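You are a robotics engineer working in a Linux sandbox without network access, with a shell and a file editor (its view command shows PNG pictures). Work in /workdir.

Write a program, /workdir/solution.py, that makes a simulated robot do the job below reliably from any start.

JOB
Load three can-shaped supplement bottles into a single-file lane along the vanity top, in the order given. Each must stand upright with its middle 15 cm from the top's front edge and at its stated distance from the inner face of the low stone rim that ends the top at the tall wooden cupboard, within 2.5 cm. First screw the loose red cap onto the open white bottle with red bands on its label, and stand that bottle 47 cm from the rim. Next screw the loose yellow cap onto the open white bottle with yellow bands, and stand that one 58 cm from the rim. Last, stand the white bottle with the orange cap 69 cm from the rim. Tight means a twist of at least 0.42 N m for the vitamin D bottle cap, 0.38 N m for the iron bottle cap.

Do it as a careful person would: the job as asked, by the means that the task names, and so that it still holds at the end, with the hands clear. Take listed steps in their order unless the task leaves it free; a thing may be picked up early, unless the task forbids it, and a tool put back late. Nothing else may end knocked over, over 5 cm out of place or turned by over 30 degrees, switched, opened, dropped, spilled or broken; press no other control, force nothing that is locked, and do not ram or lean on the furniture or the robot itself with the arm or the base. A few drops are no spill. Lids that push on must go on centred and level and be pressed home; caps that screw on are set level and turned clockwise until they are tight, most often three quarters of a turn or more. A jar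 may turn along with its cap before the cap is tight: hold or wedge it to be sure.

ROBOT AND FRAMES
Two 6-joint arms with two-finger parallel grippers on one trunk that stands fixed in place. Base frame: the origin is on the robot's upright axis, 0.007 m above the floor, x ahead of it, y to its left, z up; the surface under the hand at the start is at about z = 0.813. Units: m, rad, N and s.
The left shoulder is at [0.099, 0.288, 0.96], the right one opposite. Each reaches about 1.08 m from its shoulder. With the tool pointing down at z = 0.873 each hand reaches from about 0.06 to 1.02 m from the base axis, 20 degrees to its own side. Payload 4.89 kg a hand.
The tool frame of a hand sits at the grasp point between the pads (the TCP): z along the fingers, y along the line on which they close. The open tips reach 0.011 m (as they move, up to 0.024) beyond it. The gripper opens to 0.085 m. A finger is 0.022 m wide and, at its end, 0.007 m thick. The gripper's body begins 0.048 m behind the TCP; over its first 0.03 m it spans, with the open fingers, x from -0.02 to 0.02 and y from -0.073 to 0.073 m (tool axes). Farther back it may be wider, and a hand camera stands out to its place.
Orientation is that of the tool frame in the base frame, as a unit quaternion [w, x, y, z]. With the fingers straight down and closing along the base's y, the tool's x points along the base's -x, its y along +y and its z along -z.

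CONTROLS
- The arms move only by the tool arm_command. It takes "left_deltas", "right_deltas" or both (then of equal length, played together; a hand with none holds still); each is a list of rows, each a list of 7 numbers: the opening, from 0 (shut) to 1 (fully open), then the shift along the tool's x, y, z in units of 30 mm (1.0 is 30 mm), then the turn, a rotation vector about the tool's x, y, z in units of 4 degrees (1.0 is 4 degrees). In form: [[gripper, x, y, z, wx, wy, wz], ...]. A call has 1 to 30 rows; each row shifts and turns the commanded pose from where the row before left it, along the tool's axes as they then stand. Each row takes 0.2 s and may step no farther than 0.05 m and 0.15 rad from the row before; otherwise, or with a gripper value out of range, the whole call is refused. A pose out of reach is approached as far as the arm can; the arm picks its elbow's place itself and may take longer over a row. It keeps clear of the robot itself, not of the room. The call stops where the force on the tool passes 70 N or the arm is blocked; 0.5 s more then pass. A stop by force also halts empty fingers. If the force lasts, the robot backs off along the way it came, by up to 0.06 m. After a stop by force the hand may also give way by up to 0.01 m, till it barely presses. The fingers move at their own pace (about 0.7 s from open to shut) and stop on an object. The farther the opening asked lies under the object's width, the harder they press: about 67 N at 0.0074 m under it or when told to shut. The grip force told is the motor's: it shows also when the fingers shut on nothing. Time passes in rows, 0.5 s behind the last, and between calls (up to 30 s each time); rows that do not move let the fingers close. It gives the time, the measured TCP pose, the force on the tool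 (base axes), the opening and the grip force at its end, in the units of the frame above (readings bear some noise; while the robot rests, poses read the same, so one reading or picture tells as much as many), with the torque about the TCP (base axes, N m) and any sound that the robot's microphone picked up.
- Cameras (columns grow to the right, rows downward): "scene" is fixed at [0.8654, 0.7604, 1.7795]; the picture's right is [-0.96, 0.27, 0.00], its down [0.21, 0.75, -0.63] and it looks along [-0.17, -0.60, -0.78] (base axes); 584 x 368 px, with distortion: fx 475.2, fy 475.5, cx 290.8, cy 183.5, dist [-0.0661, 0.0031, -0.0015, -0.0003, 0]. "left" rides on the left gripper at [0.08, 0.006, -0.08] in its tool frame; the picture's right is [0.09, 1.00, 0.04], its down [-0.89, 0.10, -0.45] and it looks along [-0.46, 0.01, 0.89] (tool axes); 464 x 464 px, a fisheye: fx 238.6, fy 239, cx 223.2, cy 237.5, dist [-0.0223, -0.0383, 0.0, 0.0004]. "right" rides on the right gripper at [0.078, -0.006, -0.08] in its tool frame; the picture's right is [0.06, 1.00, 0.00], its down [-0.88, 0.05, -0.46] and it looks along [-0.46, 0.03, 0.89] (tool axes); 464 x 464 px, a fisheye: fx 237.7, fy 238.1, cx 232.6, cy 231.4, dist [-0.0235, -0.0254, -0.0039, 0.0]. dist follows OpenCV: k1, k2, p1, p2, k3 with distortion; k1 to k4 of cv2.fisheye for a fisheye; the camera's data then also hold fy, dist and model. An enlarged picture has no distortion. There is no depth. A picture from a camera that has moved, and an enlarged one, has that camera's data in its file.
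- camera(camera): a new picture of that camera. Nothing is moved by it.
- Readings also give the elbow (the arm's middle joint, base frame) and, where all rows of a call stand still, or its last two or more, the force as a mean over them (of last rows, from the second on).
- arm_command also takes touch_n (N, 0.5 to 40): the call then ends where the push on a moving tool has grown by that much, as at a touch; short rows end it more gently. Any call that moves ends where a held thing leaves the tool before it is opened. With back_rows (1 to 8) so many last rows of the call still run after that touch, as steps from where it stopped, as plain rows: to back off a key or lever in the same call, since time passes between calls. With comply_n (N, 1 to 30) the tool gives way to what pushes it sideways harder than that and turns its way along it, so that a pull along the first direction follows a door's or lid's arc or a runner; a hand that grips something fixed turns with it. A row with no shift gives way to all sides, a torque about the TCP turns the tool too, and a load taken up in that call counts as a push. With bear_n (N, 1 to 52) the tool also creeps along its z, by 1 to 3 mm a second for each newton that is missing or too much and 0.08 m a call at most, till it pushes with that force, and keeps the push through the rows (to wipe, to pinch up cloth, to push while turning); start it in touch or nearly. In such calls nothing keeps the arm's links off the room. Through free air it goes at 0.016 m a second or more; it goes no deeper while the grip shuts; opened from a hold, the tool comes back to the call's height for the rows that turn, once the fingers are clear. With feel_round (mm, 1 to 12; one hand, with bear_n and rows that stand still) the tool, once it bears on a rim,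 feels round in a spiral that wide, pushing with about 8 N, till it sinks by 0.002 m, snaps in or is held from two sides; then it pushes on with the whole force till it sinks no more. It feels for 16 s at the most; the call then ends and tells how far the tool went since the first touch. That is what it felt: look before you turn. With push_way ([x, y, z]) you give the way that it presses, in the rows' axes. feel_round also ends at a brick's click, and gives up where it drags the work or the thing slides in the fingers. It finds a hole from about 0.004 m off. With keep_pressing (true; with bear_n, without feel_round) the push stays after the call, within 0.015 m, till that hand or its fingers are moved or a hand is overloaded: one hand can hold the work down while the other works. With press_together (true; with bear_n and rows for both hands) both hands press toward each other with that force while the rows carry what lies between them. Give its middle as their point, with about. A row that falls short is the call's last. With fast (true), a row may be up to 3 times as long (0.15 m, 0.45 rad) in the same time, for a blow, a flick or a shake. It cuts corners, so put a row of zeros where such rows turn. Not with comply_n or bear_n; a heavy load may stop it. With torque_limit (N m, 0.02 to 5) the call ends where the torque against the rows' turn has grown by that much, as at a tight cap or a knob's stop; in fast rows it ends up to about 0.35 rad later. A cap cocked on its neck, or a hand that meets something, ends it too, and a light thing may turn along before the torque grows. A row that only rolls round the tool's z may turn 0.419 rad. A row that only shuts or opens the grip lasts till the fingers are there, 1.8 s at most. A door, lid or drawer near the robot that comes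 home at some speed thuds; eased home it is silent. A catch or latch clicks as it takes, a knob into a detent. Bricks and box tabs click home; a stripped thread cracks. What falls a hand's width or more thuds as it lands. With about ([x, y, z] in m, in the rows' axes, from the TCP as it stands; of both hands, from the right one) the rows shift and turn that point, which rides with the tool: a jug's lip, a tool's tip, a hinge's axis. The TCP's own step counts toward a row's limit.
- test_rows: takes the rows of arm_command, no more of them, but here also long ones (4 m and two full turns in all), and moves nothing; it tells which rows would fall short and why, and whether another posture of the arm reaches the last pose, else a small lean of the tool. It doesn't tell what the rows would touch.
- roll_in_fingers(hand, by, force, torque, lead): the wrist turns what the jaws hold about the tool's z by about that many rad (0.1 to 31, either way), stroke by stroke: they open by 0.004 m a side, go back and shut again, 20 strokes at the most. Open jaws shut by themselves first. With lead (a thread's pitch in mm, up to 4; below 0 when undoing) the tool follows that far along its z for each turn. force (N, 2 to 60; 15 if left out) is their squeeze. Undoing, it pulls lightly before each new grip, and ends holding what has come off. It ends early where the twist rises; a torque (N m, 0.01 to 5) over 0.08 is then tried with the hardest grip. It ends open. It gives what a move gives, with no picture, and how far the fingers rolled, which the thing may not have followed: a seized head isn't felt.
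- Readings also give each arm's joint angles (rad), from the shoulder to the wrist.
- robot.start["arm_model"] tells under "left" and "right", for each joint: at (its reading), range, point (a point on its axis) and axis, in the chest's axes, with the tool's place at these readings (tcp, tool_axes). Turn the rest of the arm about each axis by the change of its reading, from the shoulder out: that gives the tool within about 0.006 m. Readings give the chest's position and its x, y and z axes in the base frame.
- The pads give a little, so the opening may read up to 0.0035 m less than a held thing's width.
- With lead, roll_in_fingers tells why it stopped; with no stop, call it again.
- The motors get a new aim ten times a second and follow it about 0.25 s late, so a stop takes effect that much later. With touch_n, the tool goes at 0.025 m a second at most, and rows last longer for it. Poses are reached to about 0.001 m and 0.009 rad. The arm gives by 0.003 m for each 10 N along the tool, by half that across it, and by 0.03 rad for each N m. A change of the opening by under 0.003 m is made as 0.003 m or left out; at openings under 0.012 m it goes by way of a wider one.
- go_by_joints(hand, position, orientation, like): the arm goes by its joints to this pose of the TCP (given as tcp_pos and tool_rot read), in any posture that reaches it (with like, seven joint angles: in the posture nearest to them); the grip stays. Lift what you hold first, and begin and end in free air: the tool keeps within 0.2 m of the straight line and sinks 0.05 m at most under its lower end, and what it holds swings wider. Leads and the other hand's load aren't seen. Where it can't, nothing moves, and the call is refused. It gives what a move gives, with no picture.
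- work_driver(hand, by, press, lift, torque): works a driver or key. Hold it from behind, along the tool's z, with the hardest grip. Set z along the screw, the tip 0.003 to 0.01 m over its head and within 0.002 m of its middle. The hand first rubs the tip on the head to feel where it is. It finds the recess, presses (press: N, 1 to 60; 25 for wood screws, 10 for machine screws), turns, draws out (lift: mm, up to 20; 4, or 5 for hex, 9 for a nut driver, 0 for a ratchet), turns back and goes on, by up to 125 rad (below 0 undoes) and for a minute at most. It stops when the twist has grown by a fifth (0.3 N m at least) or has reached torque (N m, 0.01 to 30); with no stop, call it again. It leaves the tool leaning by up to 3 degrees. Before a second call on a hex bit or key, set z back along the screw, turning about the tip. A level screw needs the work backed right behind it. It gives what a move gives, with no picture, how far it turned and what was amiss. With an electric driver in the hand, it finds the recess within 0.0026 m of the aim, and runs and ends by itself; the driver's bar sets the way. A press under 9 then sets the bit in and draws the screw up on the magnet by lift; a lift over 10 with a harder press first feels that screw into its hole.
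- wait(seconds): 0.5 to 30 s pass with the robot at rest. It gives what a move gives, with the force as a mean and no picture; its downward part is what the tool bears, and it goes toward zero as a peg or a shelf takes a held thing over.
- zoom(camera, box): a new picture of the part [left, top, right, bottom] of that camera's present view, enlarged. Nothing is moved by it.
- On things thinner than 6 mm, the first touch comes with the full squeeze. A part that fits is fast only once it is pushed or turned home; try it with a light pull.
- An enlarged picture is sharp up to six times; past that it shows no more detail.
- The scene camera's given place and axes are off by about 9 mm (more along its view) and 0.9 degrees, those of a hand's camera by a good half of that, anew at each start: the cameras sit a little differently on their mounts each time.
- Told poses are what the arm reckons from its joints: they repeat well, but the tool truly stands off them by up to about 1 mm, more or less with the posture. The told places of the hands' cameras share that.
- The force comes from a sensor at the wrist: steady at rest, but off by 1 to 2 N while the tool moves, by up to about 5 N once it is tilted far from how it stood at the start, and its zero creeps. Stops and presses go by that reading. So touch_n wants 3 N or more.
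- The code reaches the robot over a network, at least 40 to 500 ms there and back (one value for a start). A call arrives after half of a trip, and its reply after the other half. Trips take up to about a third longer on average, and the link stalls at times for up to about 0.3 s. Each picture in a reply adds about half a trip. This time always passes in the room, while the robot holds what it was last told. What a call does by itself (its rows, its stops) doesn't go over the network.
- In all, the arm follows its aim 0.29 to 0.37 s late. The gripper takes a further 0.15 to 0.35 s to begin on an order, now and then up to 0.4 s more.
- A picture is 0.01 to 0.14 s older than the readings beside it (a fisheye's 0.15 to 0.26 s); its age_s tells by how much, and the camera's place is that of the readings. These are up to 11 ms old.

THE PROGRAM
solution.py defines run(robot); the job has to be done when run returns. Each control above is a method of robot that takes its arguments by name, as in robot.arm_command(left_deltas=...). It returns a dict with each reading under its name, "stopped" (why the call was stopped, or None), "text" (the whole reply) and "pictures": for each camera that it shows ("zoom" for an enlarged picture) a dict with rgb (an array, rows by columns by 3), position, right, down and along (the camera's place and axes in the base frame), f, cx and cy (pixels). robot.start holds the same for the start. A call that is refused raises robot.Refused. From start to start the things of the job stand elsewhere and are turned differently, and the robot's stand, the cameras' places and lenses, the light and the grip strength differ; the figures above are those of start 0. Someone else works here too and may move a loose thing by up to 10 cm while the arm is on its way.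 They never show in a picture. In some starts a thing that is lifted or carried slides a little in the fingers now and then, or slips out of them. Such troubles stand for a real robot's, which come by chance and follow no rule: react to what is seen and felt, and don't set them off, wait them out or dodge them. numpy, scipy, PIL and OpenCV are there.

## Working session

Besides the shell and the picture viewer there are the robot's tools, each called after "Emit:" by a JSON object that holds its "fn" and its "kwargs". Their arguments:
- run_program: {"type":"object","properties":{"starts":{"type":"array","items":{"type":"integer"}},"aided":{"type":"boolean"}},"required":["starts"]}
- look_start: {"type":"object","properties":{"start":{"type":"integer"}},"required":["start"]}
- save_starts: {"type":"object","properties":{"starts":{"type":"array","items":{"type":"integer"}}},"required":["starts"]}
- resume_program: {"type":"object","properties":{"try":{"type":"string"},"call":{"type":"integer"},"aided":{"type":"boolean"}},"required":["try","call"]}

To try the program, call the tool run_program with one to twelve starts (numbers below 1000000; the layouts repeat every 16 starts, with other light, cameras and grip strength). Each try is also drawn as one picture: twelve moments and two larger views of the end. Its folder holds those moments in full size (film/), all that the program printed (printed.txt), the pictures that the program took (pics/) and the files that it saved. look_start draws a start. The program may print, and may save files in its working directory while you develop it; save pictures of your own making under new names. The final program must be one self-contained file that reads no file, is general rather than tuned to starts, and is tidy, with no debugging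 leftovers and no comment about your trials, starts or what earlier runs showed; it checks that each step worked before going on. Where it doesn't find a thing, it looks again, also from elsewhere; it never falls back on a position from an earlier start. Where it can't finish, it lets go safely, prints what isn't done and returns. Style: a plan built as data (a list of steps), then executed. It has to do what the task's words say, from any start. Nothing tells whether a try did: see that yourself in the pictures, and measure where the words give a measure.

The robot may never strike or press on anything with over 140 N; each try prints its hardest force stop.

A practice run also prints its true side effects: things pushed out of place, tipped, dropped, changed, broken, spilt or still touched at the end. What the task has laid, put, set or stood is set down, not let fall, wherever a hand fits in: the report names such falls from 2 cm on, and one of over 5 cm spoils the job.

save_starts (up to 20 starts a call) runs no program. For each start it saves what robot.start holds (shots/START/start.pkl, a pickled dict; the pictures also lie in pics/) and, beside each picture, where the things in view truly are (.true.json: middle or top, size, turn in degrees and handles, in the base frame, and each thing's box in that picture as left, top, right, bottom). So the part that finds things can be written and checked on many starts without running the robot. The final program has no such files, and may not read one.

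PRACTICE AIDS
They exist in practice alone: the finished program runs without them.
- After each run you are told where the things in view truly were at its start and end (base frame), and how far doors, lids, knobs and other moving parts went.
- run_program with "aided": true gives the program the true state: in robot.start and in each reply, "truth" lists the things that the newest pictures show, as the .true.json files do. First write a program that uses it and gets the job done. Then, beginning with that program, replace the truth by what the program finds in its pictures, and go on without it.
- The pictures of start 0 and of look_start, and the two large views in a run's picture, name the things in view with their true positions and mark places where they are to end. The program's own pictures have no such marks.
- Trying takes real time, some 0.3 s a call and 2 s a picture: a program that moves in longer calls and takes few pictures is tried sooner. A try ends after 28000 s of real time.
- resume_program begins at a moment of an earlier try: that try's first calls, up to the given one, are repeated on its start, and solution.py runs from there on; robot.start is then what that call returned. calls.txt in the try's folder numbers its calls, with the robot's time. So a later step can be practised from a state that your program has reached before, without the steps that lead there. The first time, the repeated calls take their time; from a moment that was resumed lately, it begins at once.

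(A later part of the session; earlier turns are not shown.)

```bash
cd /workdir && ls runs/030_start701032/pics | grep png | awk -F_ '$1>=345' | head -80 | tr '\n' ' '; sed -n 442,470p runs/030_start701032/calls.txt; echo ...; tail -n 40 runs/030_start701032/calls.txt
```

```text
351_zoom.png 352_zoom.png 368_zoom.png 370_zoom.png 373_zoom.png 385_zoom.png 393_zoom.png 395_zoom.png 398_zoom.png 411_zoom.png 413_zoom.png 415_zoom.png 417_zoom.png 419_zoom.png 421_zoom.png 423_zoom.png 425_zoom.png 427_zoom.png 429_zoom.png 432_zoom.png 434_zoom.png 436_zoom.png 438_zoom.png 440_zoom.png 442_zoom.png 444_zoom.png 446_zoom.png 450_zoom.png 452_zoom.png 454_zoom.png 456_zoom.png 458_zoom.png 460_zoom.png 463_zoom.png 465_zoom.png 467_zoom.png 469_zoom.png 471_zoom.png 473_zoom.png 475_zoom.png 477_zoom.png 479_zoom.png 481_zoom.png 483_zoom.png 491_zoom.png 493_zoom.png 495_zoom.png 507_zoom.png 509_zoom.png 512_zoom.png 514_zoom.png 516_zoom.png 518_zoom.png 520_zoom.png 522_zoom.png 524_zoom.png 526_zoom.png 528_zoom.png 530_zoom.png 532_zoom.png 534_zoom.png 536_zoom.png 538_zoom.png 540_zoom.png 542_zoom.png 547_zoom.png 549_zoom.png 551_zoom.png 553_zoom.png 555_zoom.png 557_zoom.png 559_zoom.png 561_zoom.png 563_zoom.png 565_zoom.png 567_zoom.png 569_zoom.png 571_zoom.png 573_zoom.png 575_zoom.png 442 949.3 s arm_command
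443 949.4 s zoom
444 953.5 s arm_command
445 953.7 s zoom
446 955.8 s arm_command
447 957.9 s arm_command
448 959.8 s arm_command
449 961.0 s wait
450 962.8 s arm_command
451 965.5 s arm_command
452 967.7 s arm_command
453 971.5 s go_by_joints
454 972.6 s wait
455 974.2 s arm_command
456 978.5 s arm_command
457 978.6 s zoom
458 981.4 s arm_command
459 981.6 s zoom
460 984.3 s arm_command
461 984.5 s zoom
462 987.2 s arm_command
463 987.3 s zoom
464 990.2 s arm_command
465 990.4 s zoom
466 993.1 s arm_command
467 993.3 s zoom
468 996.0 s arm_command
469 996.2 s zoom
470 998.9 s arm_command
...
523 1085.3 s zoom
524 1087.8 s arm_command
525 1087.9 s zoom
526 1090.5 s arm_command
527 1090.6 s zoom
528 1111.9 s go_by_joints
529 1113.0 s wait
530 1118.7 s go_by_joints
531 1119.9 s wait
532 1121.7 s arm_command
533 1124.3 s arm_command
534 1124.5 s zoom
535 1127.8 s arm_command
536 1128.0 s zoom
537 1132.1 s arm_command
538 1132.3 s zoom
539 1134.2 s arm_command
540 1136.0 s arm_command
541 1142.0 s arm_command
542 1147.8 s arm_command
543 1149.0 s wait
544 1150.6 s arm_command
545 1152.7 s arm_command
546 1155.7 s arm_command
547 1157.9 s arm_command
548 1158.1 s zoom
549 1161.8 s go_by_joints
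550 1163.0 s wait
551 1165.2 s arm_command
552 1167.3 s go_by_joints
553 1168.5 s wait
554 1168.7 s zoom
555 1171.0 s go_by_joints
556 1172.2 s wait
557 1172.3 s zoom
558 1174.8 s go_by_joints
559 1176.0 s wait
560 1176.2 s zoom
561 1179.2 s go_by_joints
562 1180.3 s wait
```

```bash
cd /workdir && sed -n 751,895p solution.py; sed -n 1226,1462p solution.py; sed -n 1600,1697p solution.py
```

```text
class Arm:
    """One arm with its gripper and camera."""

    def __init__(self, robot, name, readings):
        self.robot, self.name, self.readings = robot, name, readings
        self.chain, self.mount = Chain(name), Mount()
        self.fisheye = robot.start["pictures"][name]
        self.lens_place = self.axes.T @ (self.fisheye["position"] - self.position)
        self.lens_axes = self.axes.T @ View(self.fisheye, self.mount).told_axes
        self.width = WIDE_OPEN
        self.grasp = None
        self.load = None
        self.way = []

    def read(self, what):
        return np.array(self.readings[f"{self.name}_{what}"], float)

    @property
    def position(self):
        return self.read("tcp_pos")

    @property
    def axes(self):
        return Rotation.from_quat(np.roll(self.read("tool_rot"), -1)).as_matrix()

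    @property
    def joints(self):
        return np.delete(self.read("joint angles"), 2)

    @property
    def opening(self):
        return float(self.read("opening"))

    @property
    def holds(self):
        """Whether something keeps the jaws from the width they were told."""
        return self.opening - self.width > 0.0015 and self.read("grasp_force") > 5

    @property
    def balls(self):
        return self.chain.balls(self.joints, self.opening)

    def _note(self, reply):
        self.readings.update(reply)
        return reply["stopped"]

    def row(self, shift=(0, 0, 0), turn=(0, 0, 0)):
        row = np.r_[self.width / WIDE_OPEN, np.divide(shift, 0.03), np.degrees(turn) / 4]
        return row.tolist()

    def play(self, rows, **options):
        """Run rows; give the reason if they were stopped."""
        for first in range(0, len(rows), 30):
            deltas = {f"{self.name}_deltas": rows[first:first + 30]}
            stopped = self._note(self.robot.arm_command(**deltas, **options))
            if stopped:
                return stopped
        return None

    def rest(self, seconds=0.5):
        self._note(self.robot.wait(seconds=seconds))

    def follow(self, poses, speed=0.2, **options):
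        """Move in straight lines through the poses and come to rest; give the reason for a stop."""
        rows, last = [], (self.position, self.axes)
        for pose in poses:
            for place, axes in between(last, pose, 0.2 * speed, 0.13):
                rows.append(self.row(last[1].T @ (place - last[0]), spin_between(last[1], axes)))
                last = place, axes
        stopped = self.play(rows + [self.row()] * 5, **options)
        if stopped:
            self.rest()
        return stopped

    def glide(self, position, axes=None, speed=0.2, **options):
        """Move in a straight line through free air."""
        stopped = self.follow([(position, self.axes if axes is None else axes)], speed, **options)
        if stopped or norm(self.position - position) > 0.012:
            raise Setback(f"the {self.name} hand was held up: {stopped or 'it fell short'}")

    def ease(self, position, axes):
        """Move gently and exactly to a pose at which nothing is to be met."""
        for _ in range(2):
            self.glide(position, axes, 0.025, touch_n=6)
            shift, turn = self.position - position, spin_between(self.axes, axes)
            if norm(shift) < 0.001 and norm(turn) < 0.012:
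                break

    def touch(self, position, axes, speed=0.01):
        """Creep toward a pose; tell whether something was met on the way."""
        return bool(self.follow([(position, axes)], speed, touch_n=4))

    def swing(self, position, axes, flipped=False):
        """Go to a pose in free air by the joints."""
        joints = self.chain.solve(position, axes, flipped)
        if joints is None:
            raise Setback(f"the {self.name} hand does not reach that far")
        if abs(joints - self.joints).max() < 0.02:
            return
        stopped = self._note(self.robot.go_by_joints(
            hand=self.name, position=position.tolist(), like=np.insert(joints, 2, 0).tolist(),
            orientation=np.roll(Rotation.from_matrix(axes).as_quat(), 1).tolist()))
        if stopped:
            raise Setback(f"the {self.name} arm was held up: {stopped}")
        self.rest()

    def jaws(self, width):
        self.width = float(np.clip(width, 0, WIDE_OPEN))
        self.play([self.row()] * 3)

    def look(self, window=WIDE_WINDOW):
        """A view of a window (left, top, right, bottom), given as slopes off the camera's axis."""
        lens = self.fisheye
        corners = np.array([[[x, y] for y in window[1::2] for x in window[0::2]]], float)
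        matrix = np.array([[lens["f"], 0, lens["cx"]], [0, lens["fy"], lens["cy"]], [0, 0, 1]])
        x, y = cv2.fisheye.distortPoints(corners, matrix, np.array(lens["dist"], float))[0].T
        box = np.round([max(x[0], x[2]), max(y[0], y[1]), min(x[1], x[3]), min(y[2], y[3])])
        reply = self.robot.zoom(camera=self.name, box=box.astype(int).tolist())
        self._note(reply)
        view = View(reply["pictures"]["zoom"], self.mount, (self.position, self.axes, self.opening))
        view.mask_fingers(0.002 if self.mount.shift.any() else 0.012)
        return view

    def look_at(self, point, radius):
        """A view enlarged round a point, out to about that radius."""
        ahead = self.axes.T @ (point - self.position) - self.lens_place
        x, y, z = self.lens_axes.T @ ahead
        half = float(np.clip(radius * norm(ahead) / z ** 2, 0.17, 0.75))
        x, y = np.clip([x / z, y / z], half - 1.2, 1.2 - half)
        return self.look((x - half, y - half, x + half, y + half))



# ---------------------------------------------------------------- planning

TOP_GRID = Grid((0.38, -0.55), (1.2, 0.75), 0.0025)
SAFE_HEIGHT = 0.21
ROOMY = 0.025
HALF_STROKE = rad(48)
HOLD_LEAN = rad(77)
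YAWS = rad(np.arange(-180, 180, 15))
LEANS = rad([0, 20, 32, 44])
LIFTS = (0.015, 0.03, 0.045, 0.07, 0.1, 0.14)


class Worker:
    """The robot with what it has seen and done."""

    def __init__(self, robot):
        readings = dict(robot.start)
        self.arms = [Arm(robot, name, readings) for name in ("left", "right")]
        self.room = None
        self.first_room = None
        self.frame = None
        self.heights = {}
        self.tight = set()

    def other(self, arm):
        return self.arms[arm is self.arms[0]]

    def choose(self, ways, purpose):
        ways = self.room.ranked(ways)
        if not ways:
            raise Setback(f"there is no room to {purpose}")
        return ways[0][1:]

    # ------------------------------------------------------------ looking

    def look_over(self, arm, offset):
        """Views of one arm's half of the top."""
        for other in self.arms:
            self.park(other)
        views = []
        for x, y, yaw, lean in SURVEY[arm.name]:
            arm.glide(offset + [x, y, SURVEY_HEIGHT], downward(rad(yaw), rad(lean)))
            views.append(arm.look())
        return views

    def find_frame(self, views, offset):
        """The top's front corner at the rim, and the way inward from the front edge."""
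        arm, rim_views = self.arms[1], []
        top = calibrate(views, [each.mount for each in self.arms])
        edge, inward = find_front_edge(views, TOP_GRID, top)
        for lookout in RIM_LOOKOUTS:
            arm.glide(offset + lookout, pointing(rad(-80), rad(40)))
            rim_views.append(arm.look(RIM_WINDOW))
        return find_rim(rim_views, edge, inward), inward

    def name_of(self, thing, top):
        """Yellow and orange caps can look alike; their bottles' heights tell them apart."""
        height, colour = thing.top[2] - top, thing.colour
        if colour == "warm":
            colour = "orange"
            if {"orange bottle", "yellow bottle"} <= self.heights.keys():
                colour = min(("orange", "yellow"),
                             key=lambda each: abs(self.heights[f"{each} bottle"] - height))
        name = f"{colour} {'cap' if thing.is_cap else 'bottle'}"
        self.heights.setdefault(name, height)
        return name

    def survey(self, attempt):
        """Look the whole top over, from slightly different places at each attempt."""
        offset = 0.015 * (heading(2.4 * attempt) - heading(0.0))
        views = [view for arm in self.arms for view in self.look_over(arm, offset)]
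        self.frame = self.frame or self.find_frame(views, offset)
        top, things = self.frame[0][2], {}
        for thing in find_things(views, TOP_GRID, top):
            things.setdefault(self.name_of(thing, top), thing)
        self.room = Room(*self.frame, things, relief(views, TOP_GRID, top), attempt)
        self.first_room = self.first_room or self.room
        missing = self.heights.keys() - things.keys()
        for name in sorted(missing & (self.tight | {"orange bottle"})):
            places = self.room.new_places(self.first_room)
            lying = find_lying_bottle(views, places, top, self.heights[name])
            if lying:
                self.room = replace(self.room, things={**self.room.things, name: lying})
        self.park(self.arms[1])

    def sight(self, name, *views, free=SLIDING):
        """Make sure that a thing is still about where it was; note where exactly."""
        thing = self.room.thing(name)
        if thing.kind == "lying":
            fitted = find_lying_bottle(views, [thing.top[:2]], self.room.top, self.heights[name])
        else:
            fitted, _, share = fit_outline(views, thing, free, 0.014)
            fitted = fitted if share > 0.62 else None
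        if fitted is None or apart(fitted.top, thing.top) > 0.009:
            raise Setback(f"the {name} is not where it was")
        self.room.things[name] = fitted
        return fitted

    def view_of(self, arm, name):
        """A close view of a thing, less what the other arm may hide of it."""
        thing = self.room.thing(name)
        view = arm.look_at(thing.top, thing.footprint + 0.02)
        view.mask_balls(self.other(arm).balls, norm(thing.top - view.eye) - 0.01)
        return view

    # ------------------------------------------------------------ coming and going

    @staticmethod
    def park(arm):
        arm.swing(np.array(PARKING[arm.name]), downward())
        if arm.width < WIDE_OPEN:
            arm.jaws(WIDE_OPEN)

    def come_near(self, grasp):
        """Bring a hand to where it stops short of a thing to look."""
        arm, (high, near, _) = grasp.arm, grasp.way_in(self.room.top)
        arm.swing(*high, grasp.flipped)
        arm.jaws(grasp.width)
        arm.grasp = grasp
        arm.glide(*near, speed=0.1)

    def take(self, grasp, name):
        """Close a hand on a thing, watching it on the way in; give the grasp as made."""
        arm = grasp.arm
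        self.come_near(grasp)
        for remaining in (0.65, 0):
            grasp = grasp.moved(self.sight(name, self.view_of(arm, name)).top)
            arm.ease(grasp.position + remaining * grasp.back, grasp.axes)
        thing = self.sight(name, self.view_of(arm, name))
        if apart(thing.top, grasp.place) > 0.004:
            grasp = grasp.moved(thing.top)
            arm.ease(*grasp.pose)
        self.grip(arm, 2 * thing.girth)
        return grasp

    @staticmethod
    def grip(arm, width):
        """Shut the jaws firmly on something about that wide."""
        arm.jaws(width + 0.005)
        arm.jaws(width - FIRM)
        if arm.opening - arm.width < FIRM - 0.003:
            arm.jaws(arm.opening - FIRM)
        if abs(arm.opening - width) > 0.006 or not arm.holds:
            raise Setback(f"the {arm.name} hand did not get its grip")

    def withdraw(self, arm):
        """Open a hand and take it away the way it came."""
        grasp, arm.load = arm.grasp, None
        if arm.holds:
            arm.jaws(arm.opening + 0.006)
        arm.jaws(grasp.width)
        (high, _), (near, _), _ = grasp.way_in(self.room.top)
        if arm.position[2] < near[2]:
            back = arm.axes @ grasp.axes.T @ grasp.back if grasp.back[:2].any() else UP
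            arm.glide(arm.position + back * (near[2] - arm.position[2]) / back[2], speed=0.08)
        arm.glide(at_height(arm.position, high[2]))
        arm.grasp = None

    @staticmethod
    def bear(arm, name, way):
        """Move the thing in a hand along a way."""
        arm.load, arm.way = name, way
        stopped = arm.follow(way, speed=0.08)
        if not arm.holds:
            raise Setback(f"the {name} slipped out of the fingers")
        if stopped or norm(arm.position - way[-1][0]) > 0.01:
            raise Setback(f"the {name} was held up: {stopped or 'the hand fell short'}")

    @staticmethod
    def set_down(arm, grasp):
        """Lower a load till the top bears it, and loosen the grip."""
        arm.touch(grasp.position - 0.008 * UP, grasp.axes)
        arm.grasp, arm.load = grasp, None
        arm.jaws(arm.opening + 0.006)

    def put_back(self, arm):
        """Take a load back along its way and set it down; if that has failed, where it is."""
        way, arm.way = arm.way, []
        if way:
            detours = [norm(arm.position - start) + norm(arm.position - end) - norm(end - start)
                       for (start, _), (end, _) in zip(way, way[1:])]
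            risen = at_height(arm.position, way[0][0][2]), arm.axes
            if arm.follow([risen] + way[np.argmin(detours)::-1], speed=0.08):
                raise Setback(f"the {arm.load} could not be taken back")
        self.set_down(arm, arm.grasp.moved(arm.position - arm.grasp.offset))

    def carry(self, name, goal):
        """Move a thing to a place on the top, by way of another if no hand reaches both."""
        plan = self.room.plan_carry(self.arms, name, goal)
        if plan is None:
            self.shift([name], lambda room: room.plan_carry(self.arms, name, goal)
                       and self.room.plan_carry(self.arms, name, room.things[name].top))
            plan = self.room.plan_carry(self.arms, name, goal)
        if plan is None:
            raise Setback(f"there is no clear way to carry the {name}")
        planned, way, leave = plan
        arm, before = planned.arm, self.room.thing(name).top
        self.park(self.other(arm))
        self.take(planned, name)
        self.bear(arm, name, [(at_height(arm.position, way[0][0][2]), planned.axes)] + way[1:])
        self.set_down(arm, leave)
        self.withdraw(arm)
        self.room.things[name].top = at_height(goal, before[2])
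        self.sight(name, self.view_of(arm, name))

    def shift(self, names, suits):
        """Move one of the things named, as little as will do, so that the room suits."""
        found = self.room.least_shift(names, suits)
        if found is None:
            raise Setback(f"there is no room to work on the {names[0]}")
        self.carry(*found)

    def set_upright(self, name):
        """Roll a fallen bottle or cap upright between the finger tips, by quarter turns."""
        def suits(room):
            return any(room.rightings(self.arms, name))

        if not suits(self.room):
            self.shift([name], suits)
        turns = self.choose(self.room.rightings(self.arms, name), f"right the {name}")
        first, arm = turns[0][0], turns[0][0].arm
        self.park(self.other(arm))
        self.come_near(first)
        thing = self.sight(name, self.view_of(arm, name))
        for turn in turns:
            take, leave = (end.moved(thing.top) for end in turn)
            arm.jaws(2 * thing.girth + 0.016)
            arm.glide(take.position + 0.008 * UP, take.axes, speed=0.025, touch_n=14)
            arm.ease(*take.pose)
            arm.grasp = take
            self.grip(arm, 2 * thing.girth)
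            self.bear(arm, name, [(end.position + 0.025 * UP, end.axes) for end in (take, leave)])
            self.set_down(arm, leave)
        self.withdraw(arm)

    def fallen(self):
        things = self.room.things
        return [name for name in things if things[name].kind in ("lying", "upturned")]

    def let_go(self):
        """Put loads back where they were taken and bring both hands clear, the upper one first."""
        for arm in sorted(self.arms, key=lambda each: (not each.load, -each.position[2])):
            if arm.load and arm.holds:
                self.put_back(arm)
            if arm.grasp:
                self.withdraw(arm)

    # ------------------------------------------------------------ capping

        home = at_height(turn.place, self.room.top + self.heights[name] + 0.003)
        self.room.things[name] = replace(cap, kind="closed", top=home)
        self.check_seat(turn, name)
        self.tight.add(name)
        self.let_go()

    def is_tight(self, colour, **_):
        bottle = self.room.things.get(f"{colour} bottle")
        return f"{colour} bottle" in self.tight and (bottle is None or bottle.kind == "closed")

    def stand(self, colour, from_rim, from_edge):
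        """Stand the bottle with that cap in the lane."""
        name, goal = f"{colour} bottle", self.room.lane_place(from_rim, from_edge)
        self.room.thing(name)
        for other in set(self.room.things) - {name}:
            if apart(self.room.things[other].top, goal) < 0.075:
                self.shift([other], lambda room: apart(room.things[other].top, goal) > 0.1)
        self.carry(name, goal)

    def stands(self, colour, from_rim, from_edge):
        bottle = self.room.things.get(f"{colour} bottle")
        return (bottle is not None and bottle.kind == "closed"
                and apart(bottle.top, self.room.lane_place(from_rim, from_edge)) < LANE_TOLERANCE)

    def inspect(self):
        """Look at each bottle once more from above, and take the hands away."""
        left, right = self.arms
        self.park(left)
        for name, thing in list(self.room.things.items()):
            lookout = at_height(thing.top + 0.04 * self.room.inward, self.room.top + SAFE_HEIGHT)
            right.swing(lookout, downward())
            self.sight(name, self.view_of(right, name))
        self.park(right)


# ---------------------------------------------------------------- the plan

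@dataclass
class Step:
    """What to do, the work that does it, the check that it holds, and their arguments."""
    what: str
    work: callable
    check: callable
    given: dict


PLAN = [
    Step("screw the red cap onto the bottle with red bands",
         Worker.screw_on, Worker.is_tight, dict(colour="red", twist=0.38)),
    Step("stand that bottle 47 cm from the rim",
         Worker.stand, Worker.stands, dict(colour="red", from_rim=0.47, from_edge=0.15)),
    Step("screw the yellow cap onto the bottle with yellow bands",
         Worker.screw_on, Worker.is_tight, dict(colour="yellow", twist=0.42)),
    Step("stand that bottle 58 cm from the rim",
         Worker.stand, Worker.stands, dict(colour="yellow", from_rim=0.58, from_edge=0.15)),
    Step("stand the bottle with the orange cap 69 cm from the rim",
         Worker.stand, Worker.stands, dict(colour="orange", from_rim=0.69, from_edge=0.15)),
]
ATTEMPTS = 12


def undone_steps(worker):
    return [step for step in PLAN if not (worker.room and step.check(worker, **step.given))]


def work_through(worker, attempt):
    """Look, then do and check each step that does not hold yet; tell whether all of them hold."""
    worker.let_go()
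    worker.survey(attempt)
    if worker.fallen():
        worker.set_upright(worker.fallen()[0])
        return False
    for step in PLAN:
        if not step.check(worker, **step.given):
            step.work(worker, **step.given)
            if not step.check(worker, **step.given):
                raise Setback(f"it did not work to {step.what}")
            print(f"Done: {step.what}.")
    worker.inspect()
    return not undone_steps(worker)


def run(robot):
    """Work through the plan; after a setback, let go and begin again with a fresh look."""
    worker, troubles = Worker(robot), (Setback, robot.Refused, ValueError)
    for attempt in range(ATTEMPTS):
        try:
            if work_through(worker, attempt):
                print("All three bottles stand capped in the lane.")
                return
        except troubles as trouble:
            print(f"Setback: {trouble}.")
    try:
        worker.let_go()
    except troubles as trouble:
        print(f"The hands are not clear: {trouble}.")
    for what in [step.what for step in undone_steps(worker)] or ["the last look at the lane"]:
        print(f"Not done: {what}.")
```

```bash
cd /workdir && cp solution.py final_solution_backup.py && md5sum solution.py && cat > solution.py <<'EOF'
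def run(robot):
    s = robot.start
    print("stopped:", s.get("stopped"))
    print(s["text"][:1500])
    r = robot.camera(camera="right")
    for t in r.get("truth", []):
        if "vitamin C" in str(t):
            print(str(t)[:260])
EOF
```

```text
725c41c78844277e7f4ab8f109e3aa55  solution.py
```

Emit:
{"fn": "resume_program", "kwargs": {"try": "030_start701032", "call": 354, "aided": true}}

```text
start 701032: the program ran to its end; ended at 783 s after 1 calls; force stops 0; side effects: vitamin c is still touched; picture: runs/031_start701032/film.png
truly, at the start (base frame, m): 
truly, at the end (base frame, m): 
truly, parts that move: antacid flip lid turns from 0 (shut) to 165 (open) degrees: -0 at the start, -0 to -0 on the way, -0 at the end; printer power key slides from 0 (shut) to 2 (open) mm: -0 at the start, -0 to -0 on the way, -0 at the end; tape cover turns from 0 (shut) to 115 (open) degrees: -0 at the start, -0 to -0 on the way, -0 at the end; next name key slides from 0 (shut) to 2 (open) mm: -0 at the start, -0 to -0 on the way, -0 at the end; print key slides from 0 (shut) to 2 (open) mm: -0 at the start, -0 to -0 on the way, -0 at the end; Monday lid turns from 0 (shut) to 125 (open) degrees: -0 at the start, -0 to -0 on the way, -0 at the end; Tuesday lid turns from 0 (shut) to 125 (open) degrees: -0 at the start, -0 to -0 on the way, -0 at the end; medicine organizer case lid turns from 0 (shut) to 180 (open) degrees: 180 at the start, 180 to 180 on the way, 180 at the end
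stopped: None
time_s: 782.2
left_tcp_pos: [0.3797, 0.5502, 1.15]
left_tool_rot: [0.002, 0.002, 1.0, 0.0]
left_ft_force: [-0.3, 0.4, 0.2]
left_mean force: [-0.41, 0.69, 0.29]
left_torque: [-0.06, -0.06, 0.0]
left_opening: 0.0848
left_grasp_force: 0.0
left_joint angles: [-0.787, -0.417, 0.0, 1.876, 1.461, 1.569, -0.791]
left_elbow: [-0.0561, 0.2929, 1.3491]
right_tcp_pos: [0.9319, -0.0756, 0.8631]
right_tool_rot: [0.023, 0.976, -0.129, 0.173]
right_ft_force: [1.0, 0.2, 3.2]
right_mean force: [0.67, -0.08, 1.85]
right_torque: [-0.02, 0.1, 0.01]
right_opening: 0.0473
right_grasp_force: 27.2
right_joint angles: [0.279, 1.124, 0.0, 0.661, 2.089, 1.747, -2.628]
right_elbow: [0.4269, -0.308, 1.1438]
right joints allow a turn about the tool's z of: [5.585, -0.349]
chest position: [-0.0003, 0.0002, 0.9602]
chest axes: [[1.0, 0.0, 0.0001], [0.0, 1.0, 0.0], [-0.0001, 0.0, 1.0]]
```

Emit:
{"fn": "resume_program", "kwargs": {"try": "030_start701032", "call": 355, "aided": true}}

```text
start 701032: the program ran to its end; ended at 789 s after 1 calls; force stops 0; side effects: vitamin c is still touched; picture: runs/032_start701032/film.png
truly, at the start (base frame, m): 
truly, at the end (base frame, m): 
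stopped: None
time_s: 789.0
left_tcp_pos: [0.3797, 0.5501, 1.15]
left_tool_rot: [0.002, 0.002, 1.0, 0.0]
left_ft_force: [-0.8, 0.5, -0.1]
left_mean force: [-0.66, 0.72, -0.02]
left_torque: [-0.08, -0.12, 0.01]
left_opening: 0.0848
left_grasp_force: 0.0
left_joint angles: [-0.787, -0.417, 0.0, 1.876, 1.461, 1.569, -0.791]
left_elbow: [-0.0561, 0.2929, 1.3491]
right_tcp_pos: [0.6339, 0.0182, 0.8915]
right_tool_rot: [0.043, 0.952, -0.252, 0.17]
right_ft_force: [1.4, -0.3, -0.2]
right_mean force: [1.18, -0.2, -0.14]
right_torque: [0.08, 0.18, 0.0]
right_opening: 0.0467
right_grasp_force: 24.9
right_joint angles: [0.569, 0.62, 0.0, 1.499, 2.292, 1.88, -2.082]
right_elbow: [0.2639, -0.281, 1.3058]
right joints allow a turn about the tool's z of: [5.061, -0.873]
chest position: [-0.0002, 0.0002, 0.9602]
chest axes: [[1.0, 0.0, 0.0], [0.0, 1.0, 0.0], [0.0, 0.0, 1.0]]
```

```bash
cd /workdir && cp final_solution_backup.py solution.py && rm final_solution_backup.py && md5sum solution.py && cmp solution.py runs/030_start602003/solution.py && echo "identical to the tried file" && python3 -m py_compile solution.py && grep -n -E "open\(|truth|pickle|imwrite|\.save\(" solution.py; grep -c "All three bottles" runs/029_*/printed.txt runs/030_*/printed.txt | grep -c ":1"; grep -H Setback runs/029_*/printed.txt runs/030_*/printed.txt
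```

```text
725c41c78844277e7f4ab8f109e3aa55  solution.py
identical to the tried file
20
runs/029_start84649/printed.txt:Setback: the yellow cap slipped out of the fingers.
runs/030_start701032/printed.txt:Setback: the orange bottle slipped out of the fingers.
runs/030_start701032/printed.txt:Setback: the orange bottle slipped out of the fingers.
```

View /workdir/runs/030_start646044/film.png

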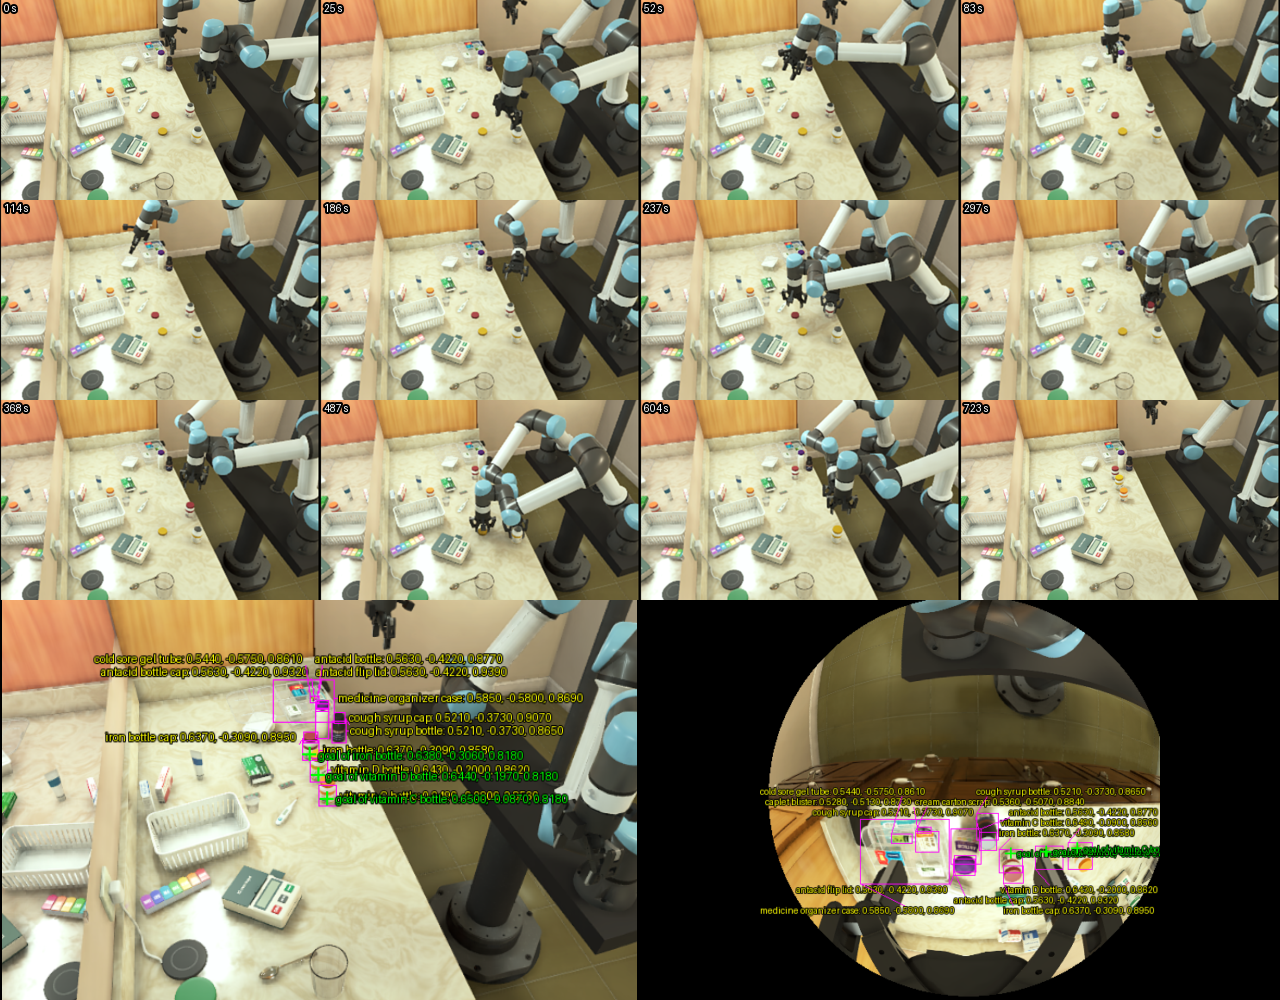

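View /workdir/runs/029_start107083/film.png

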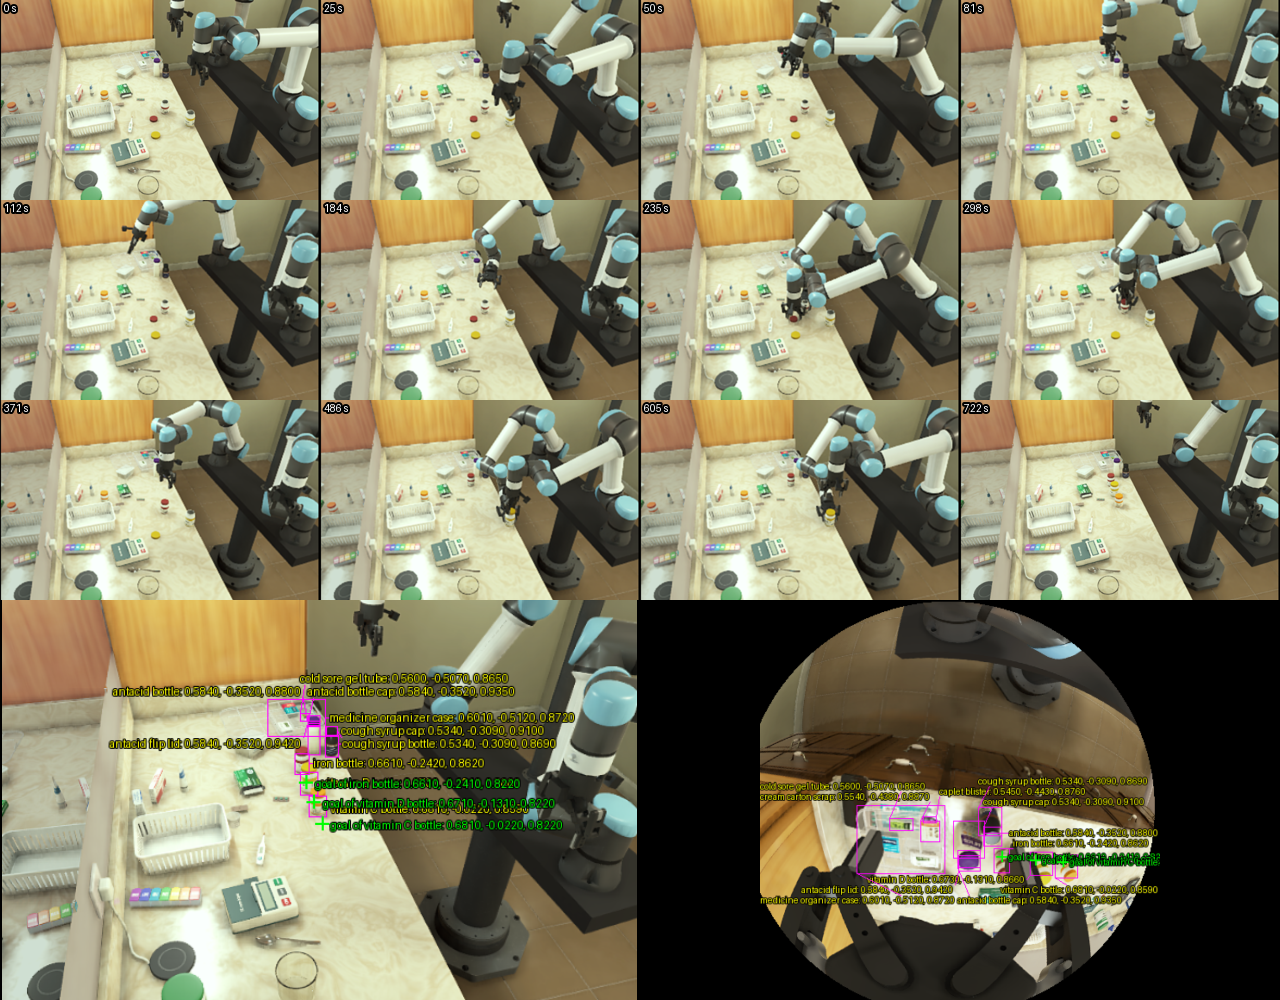

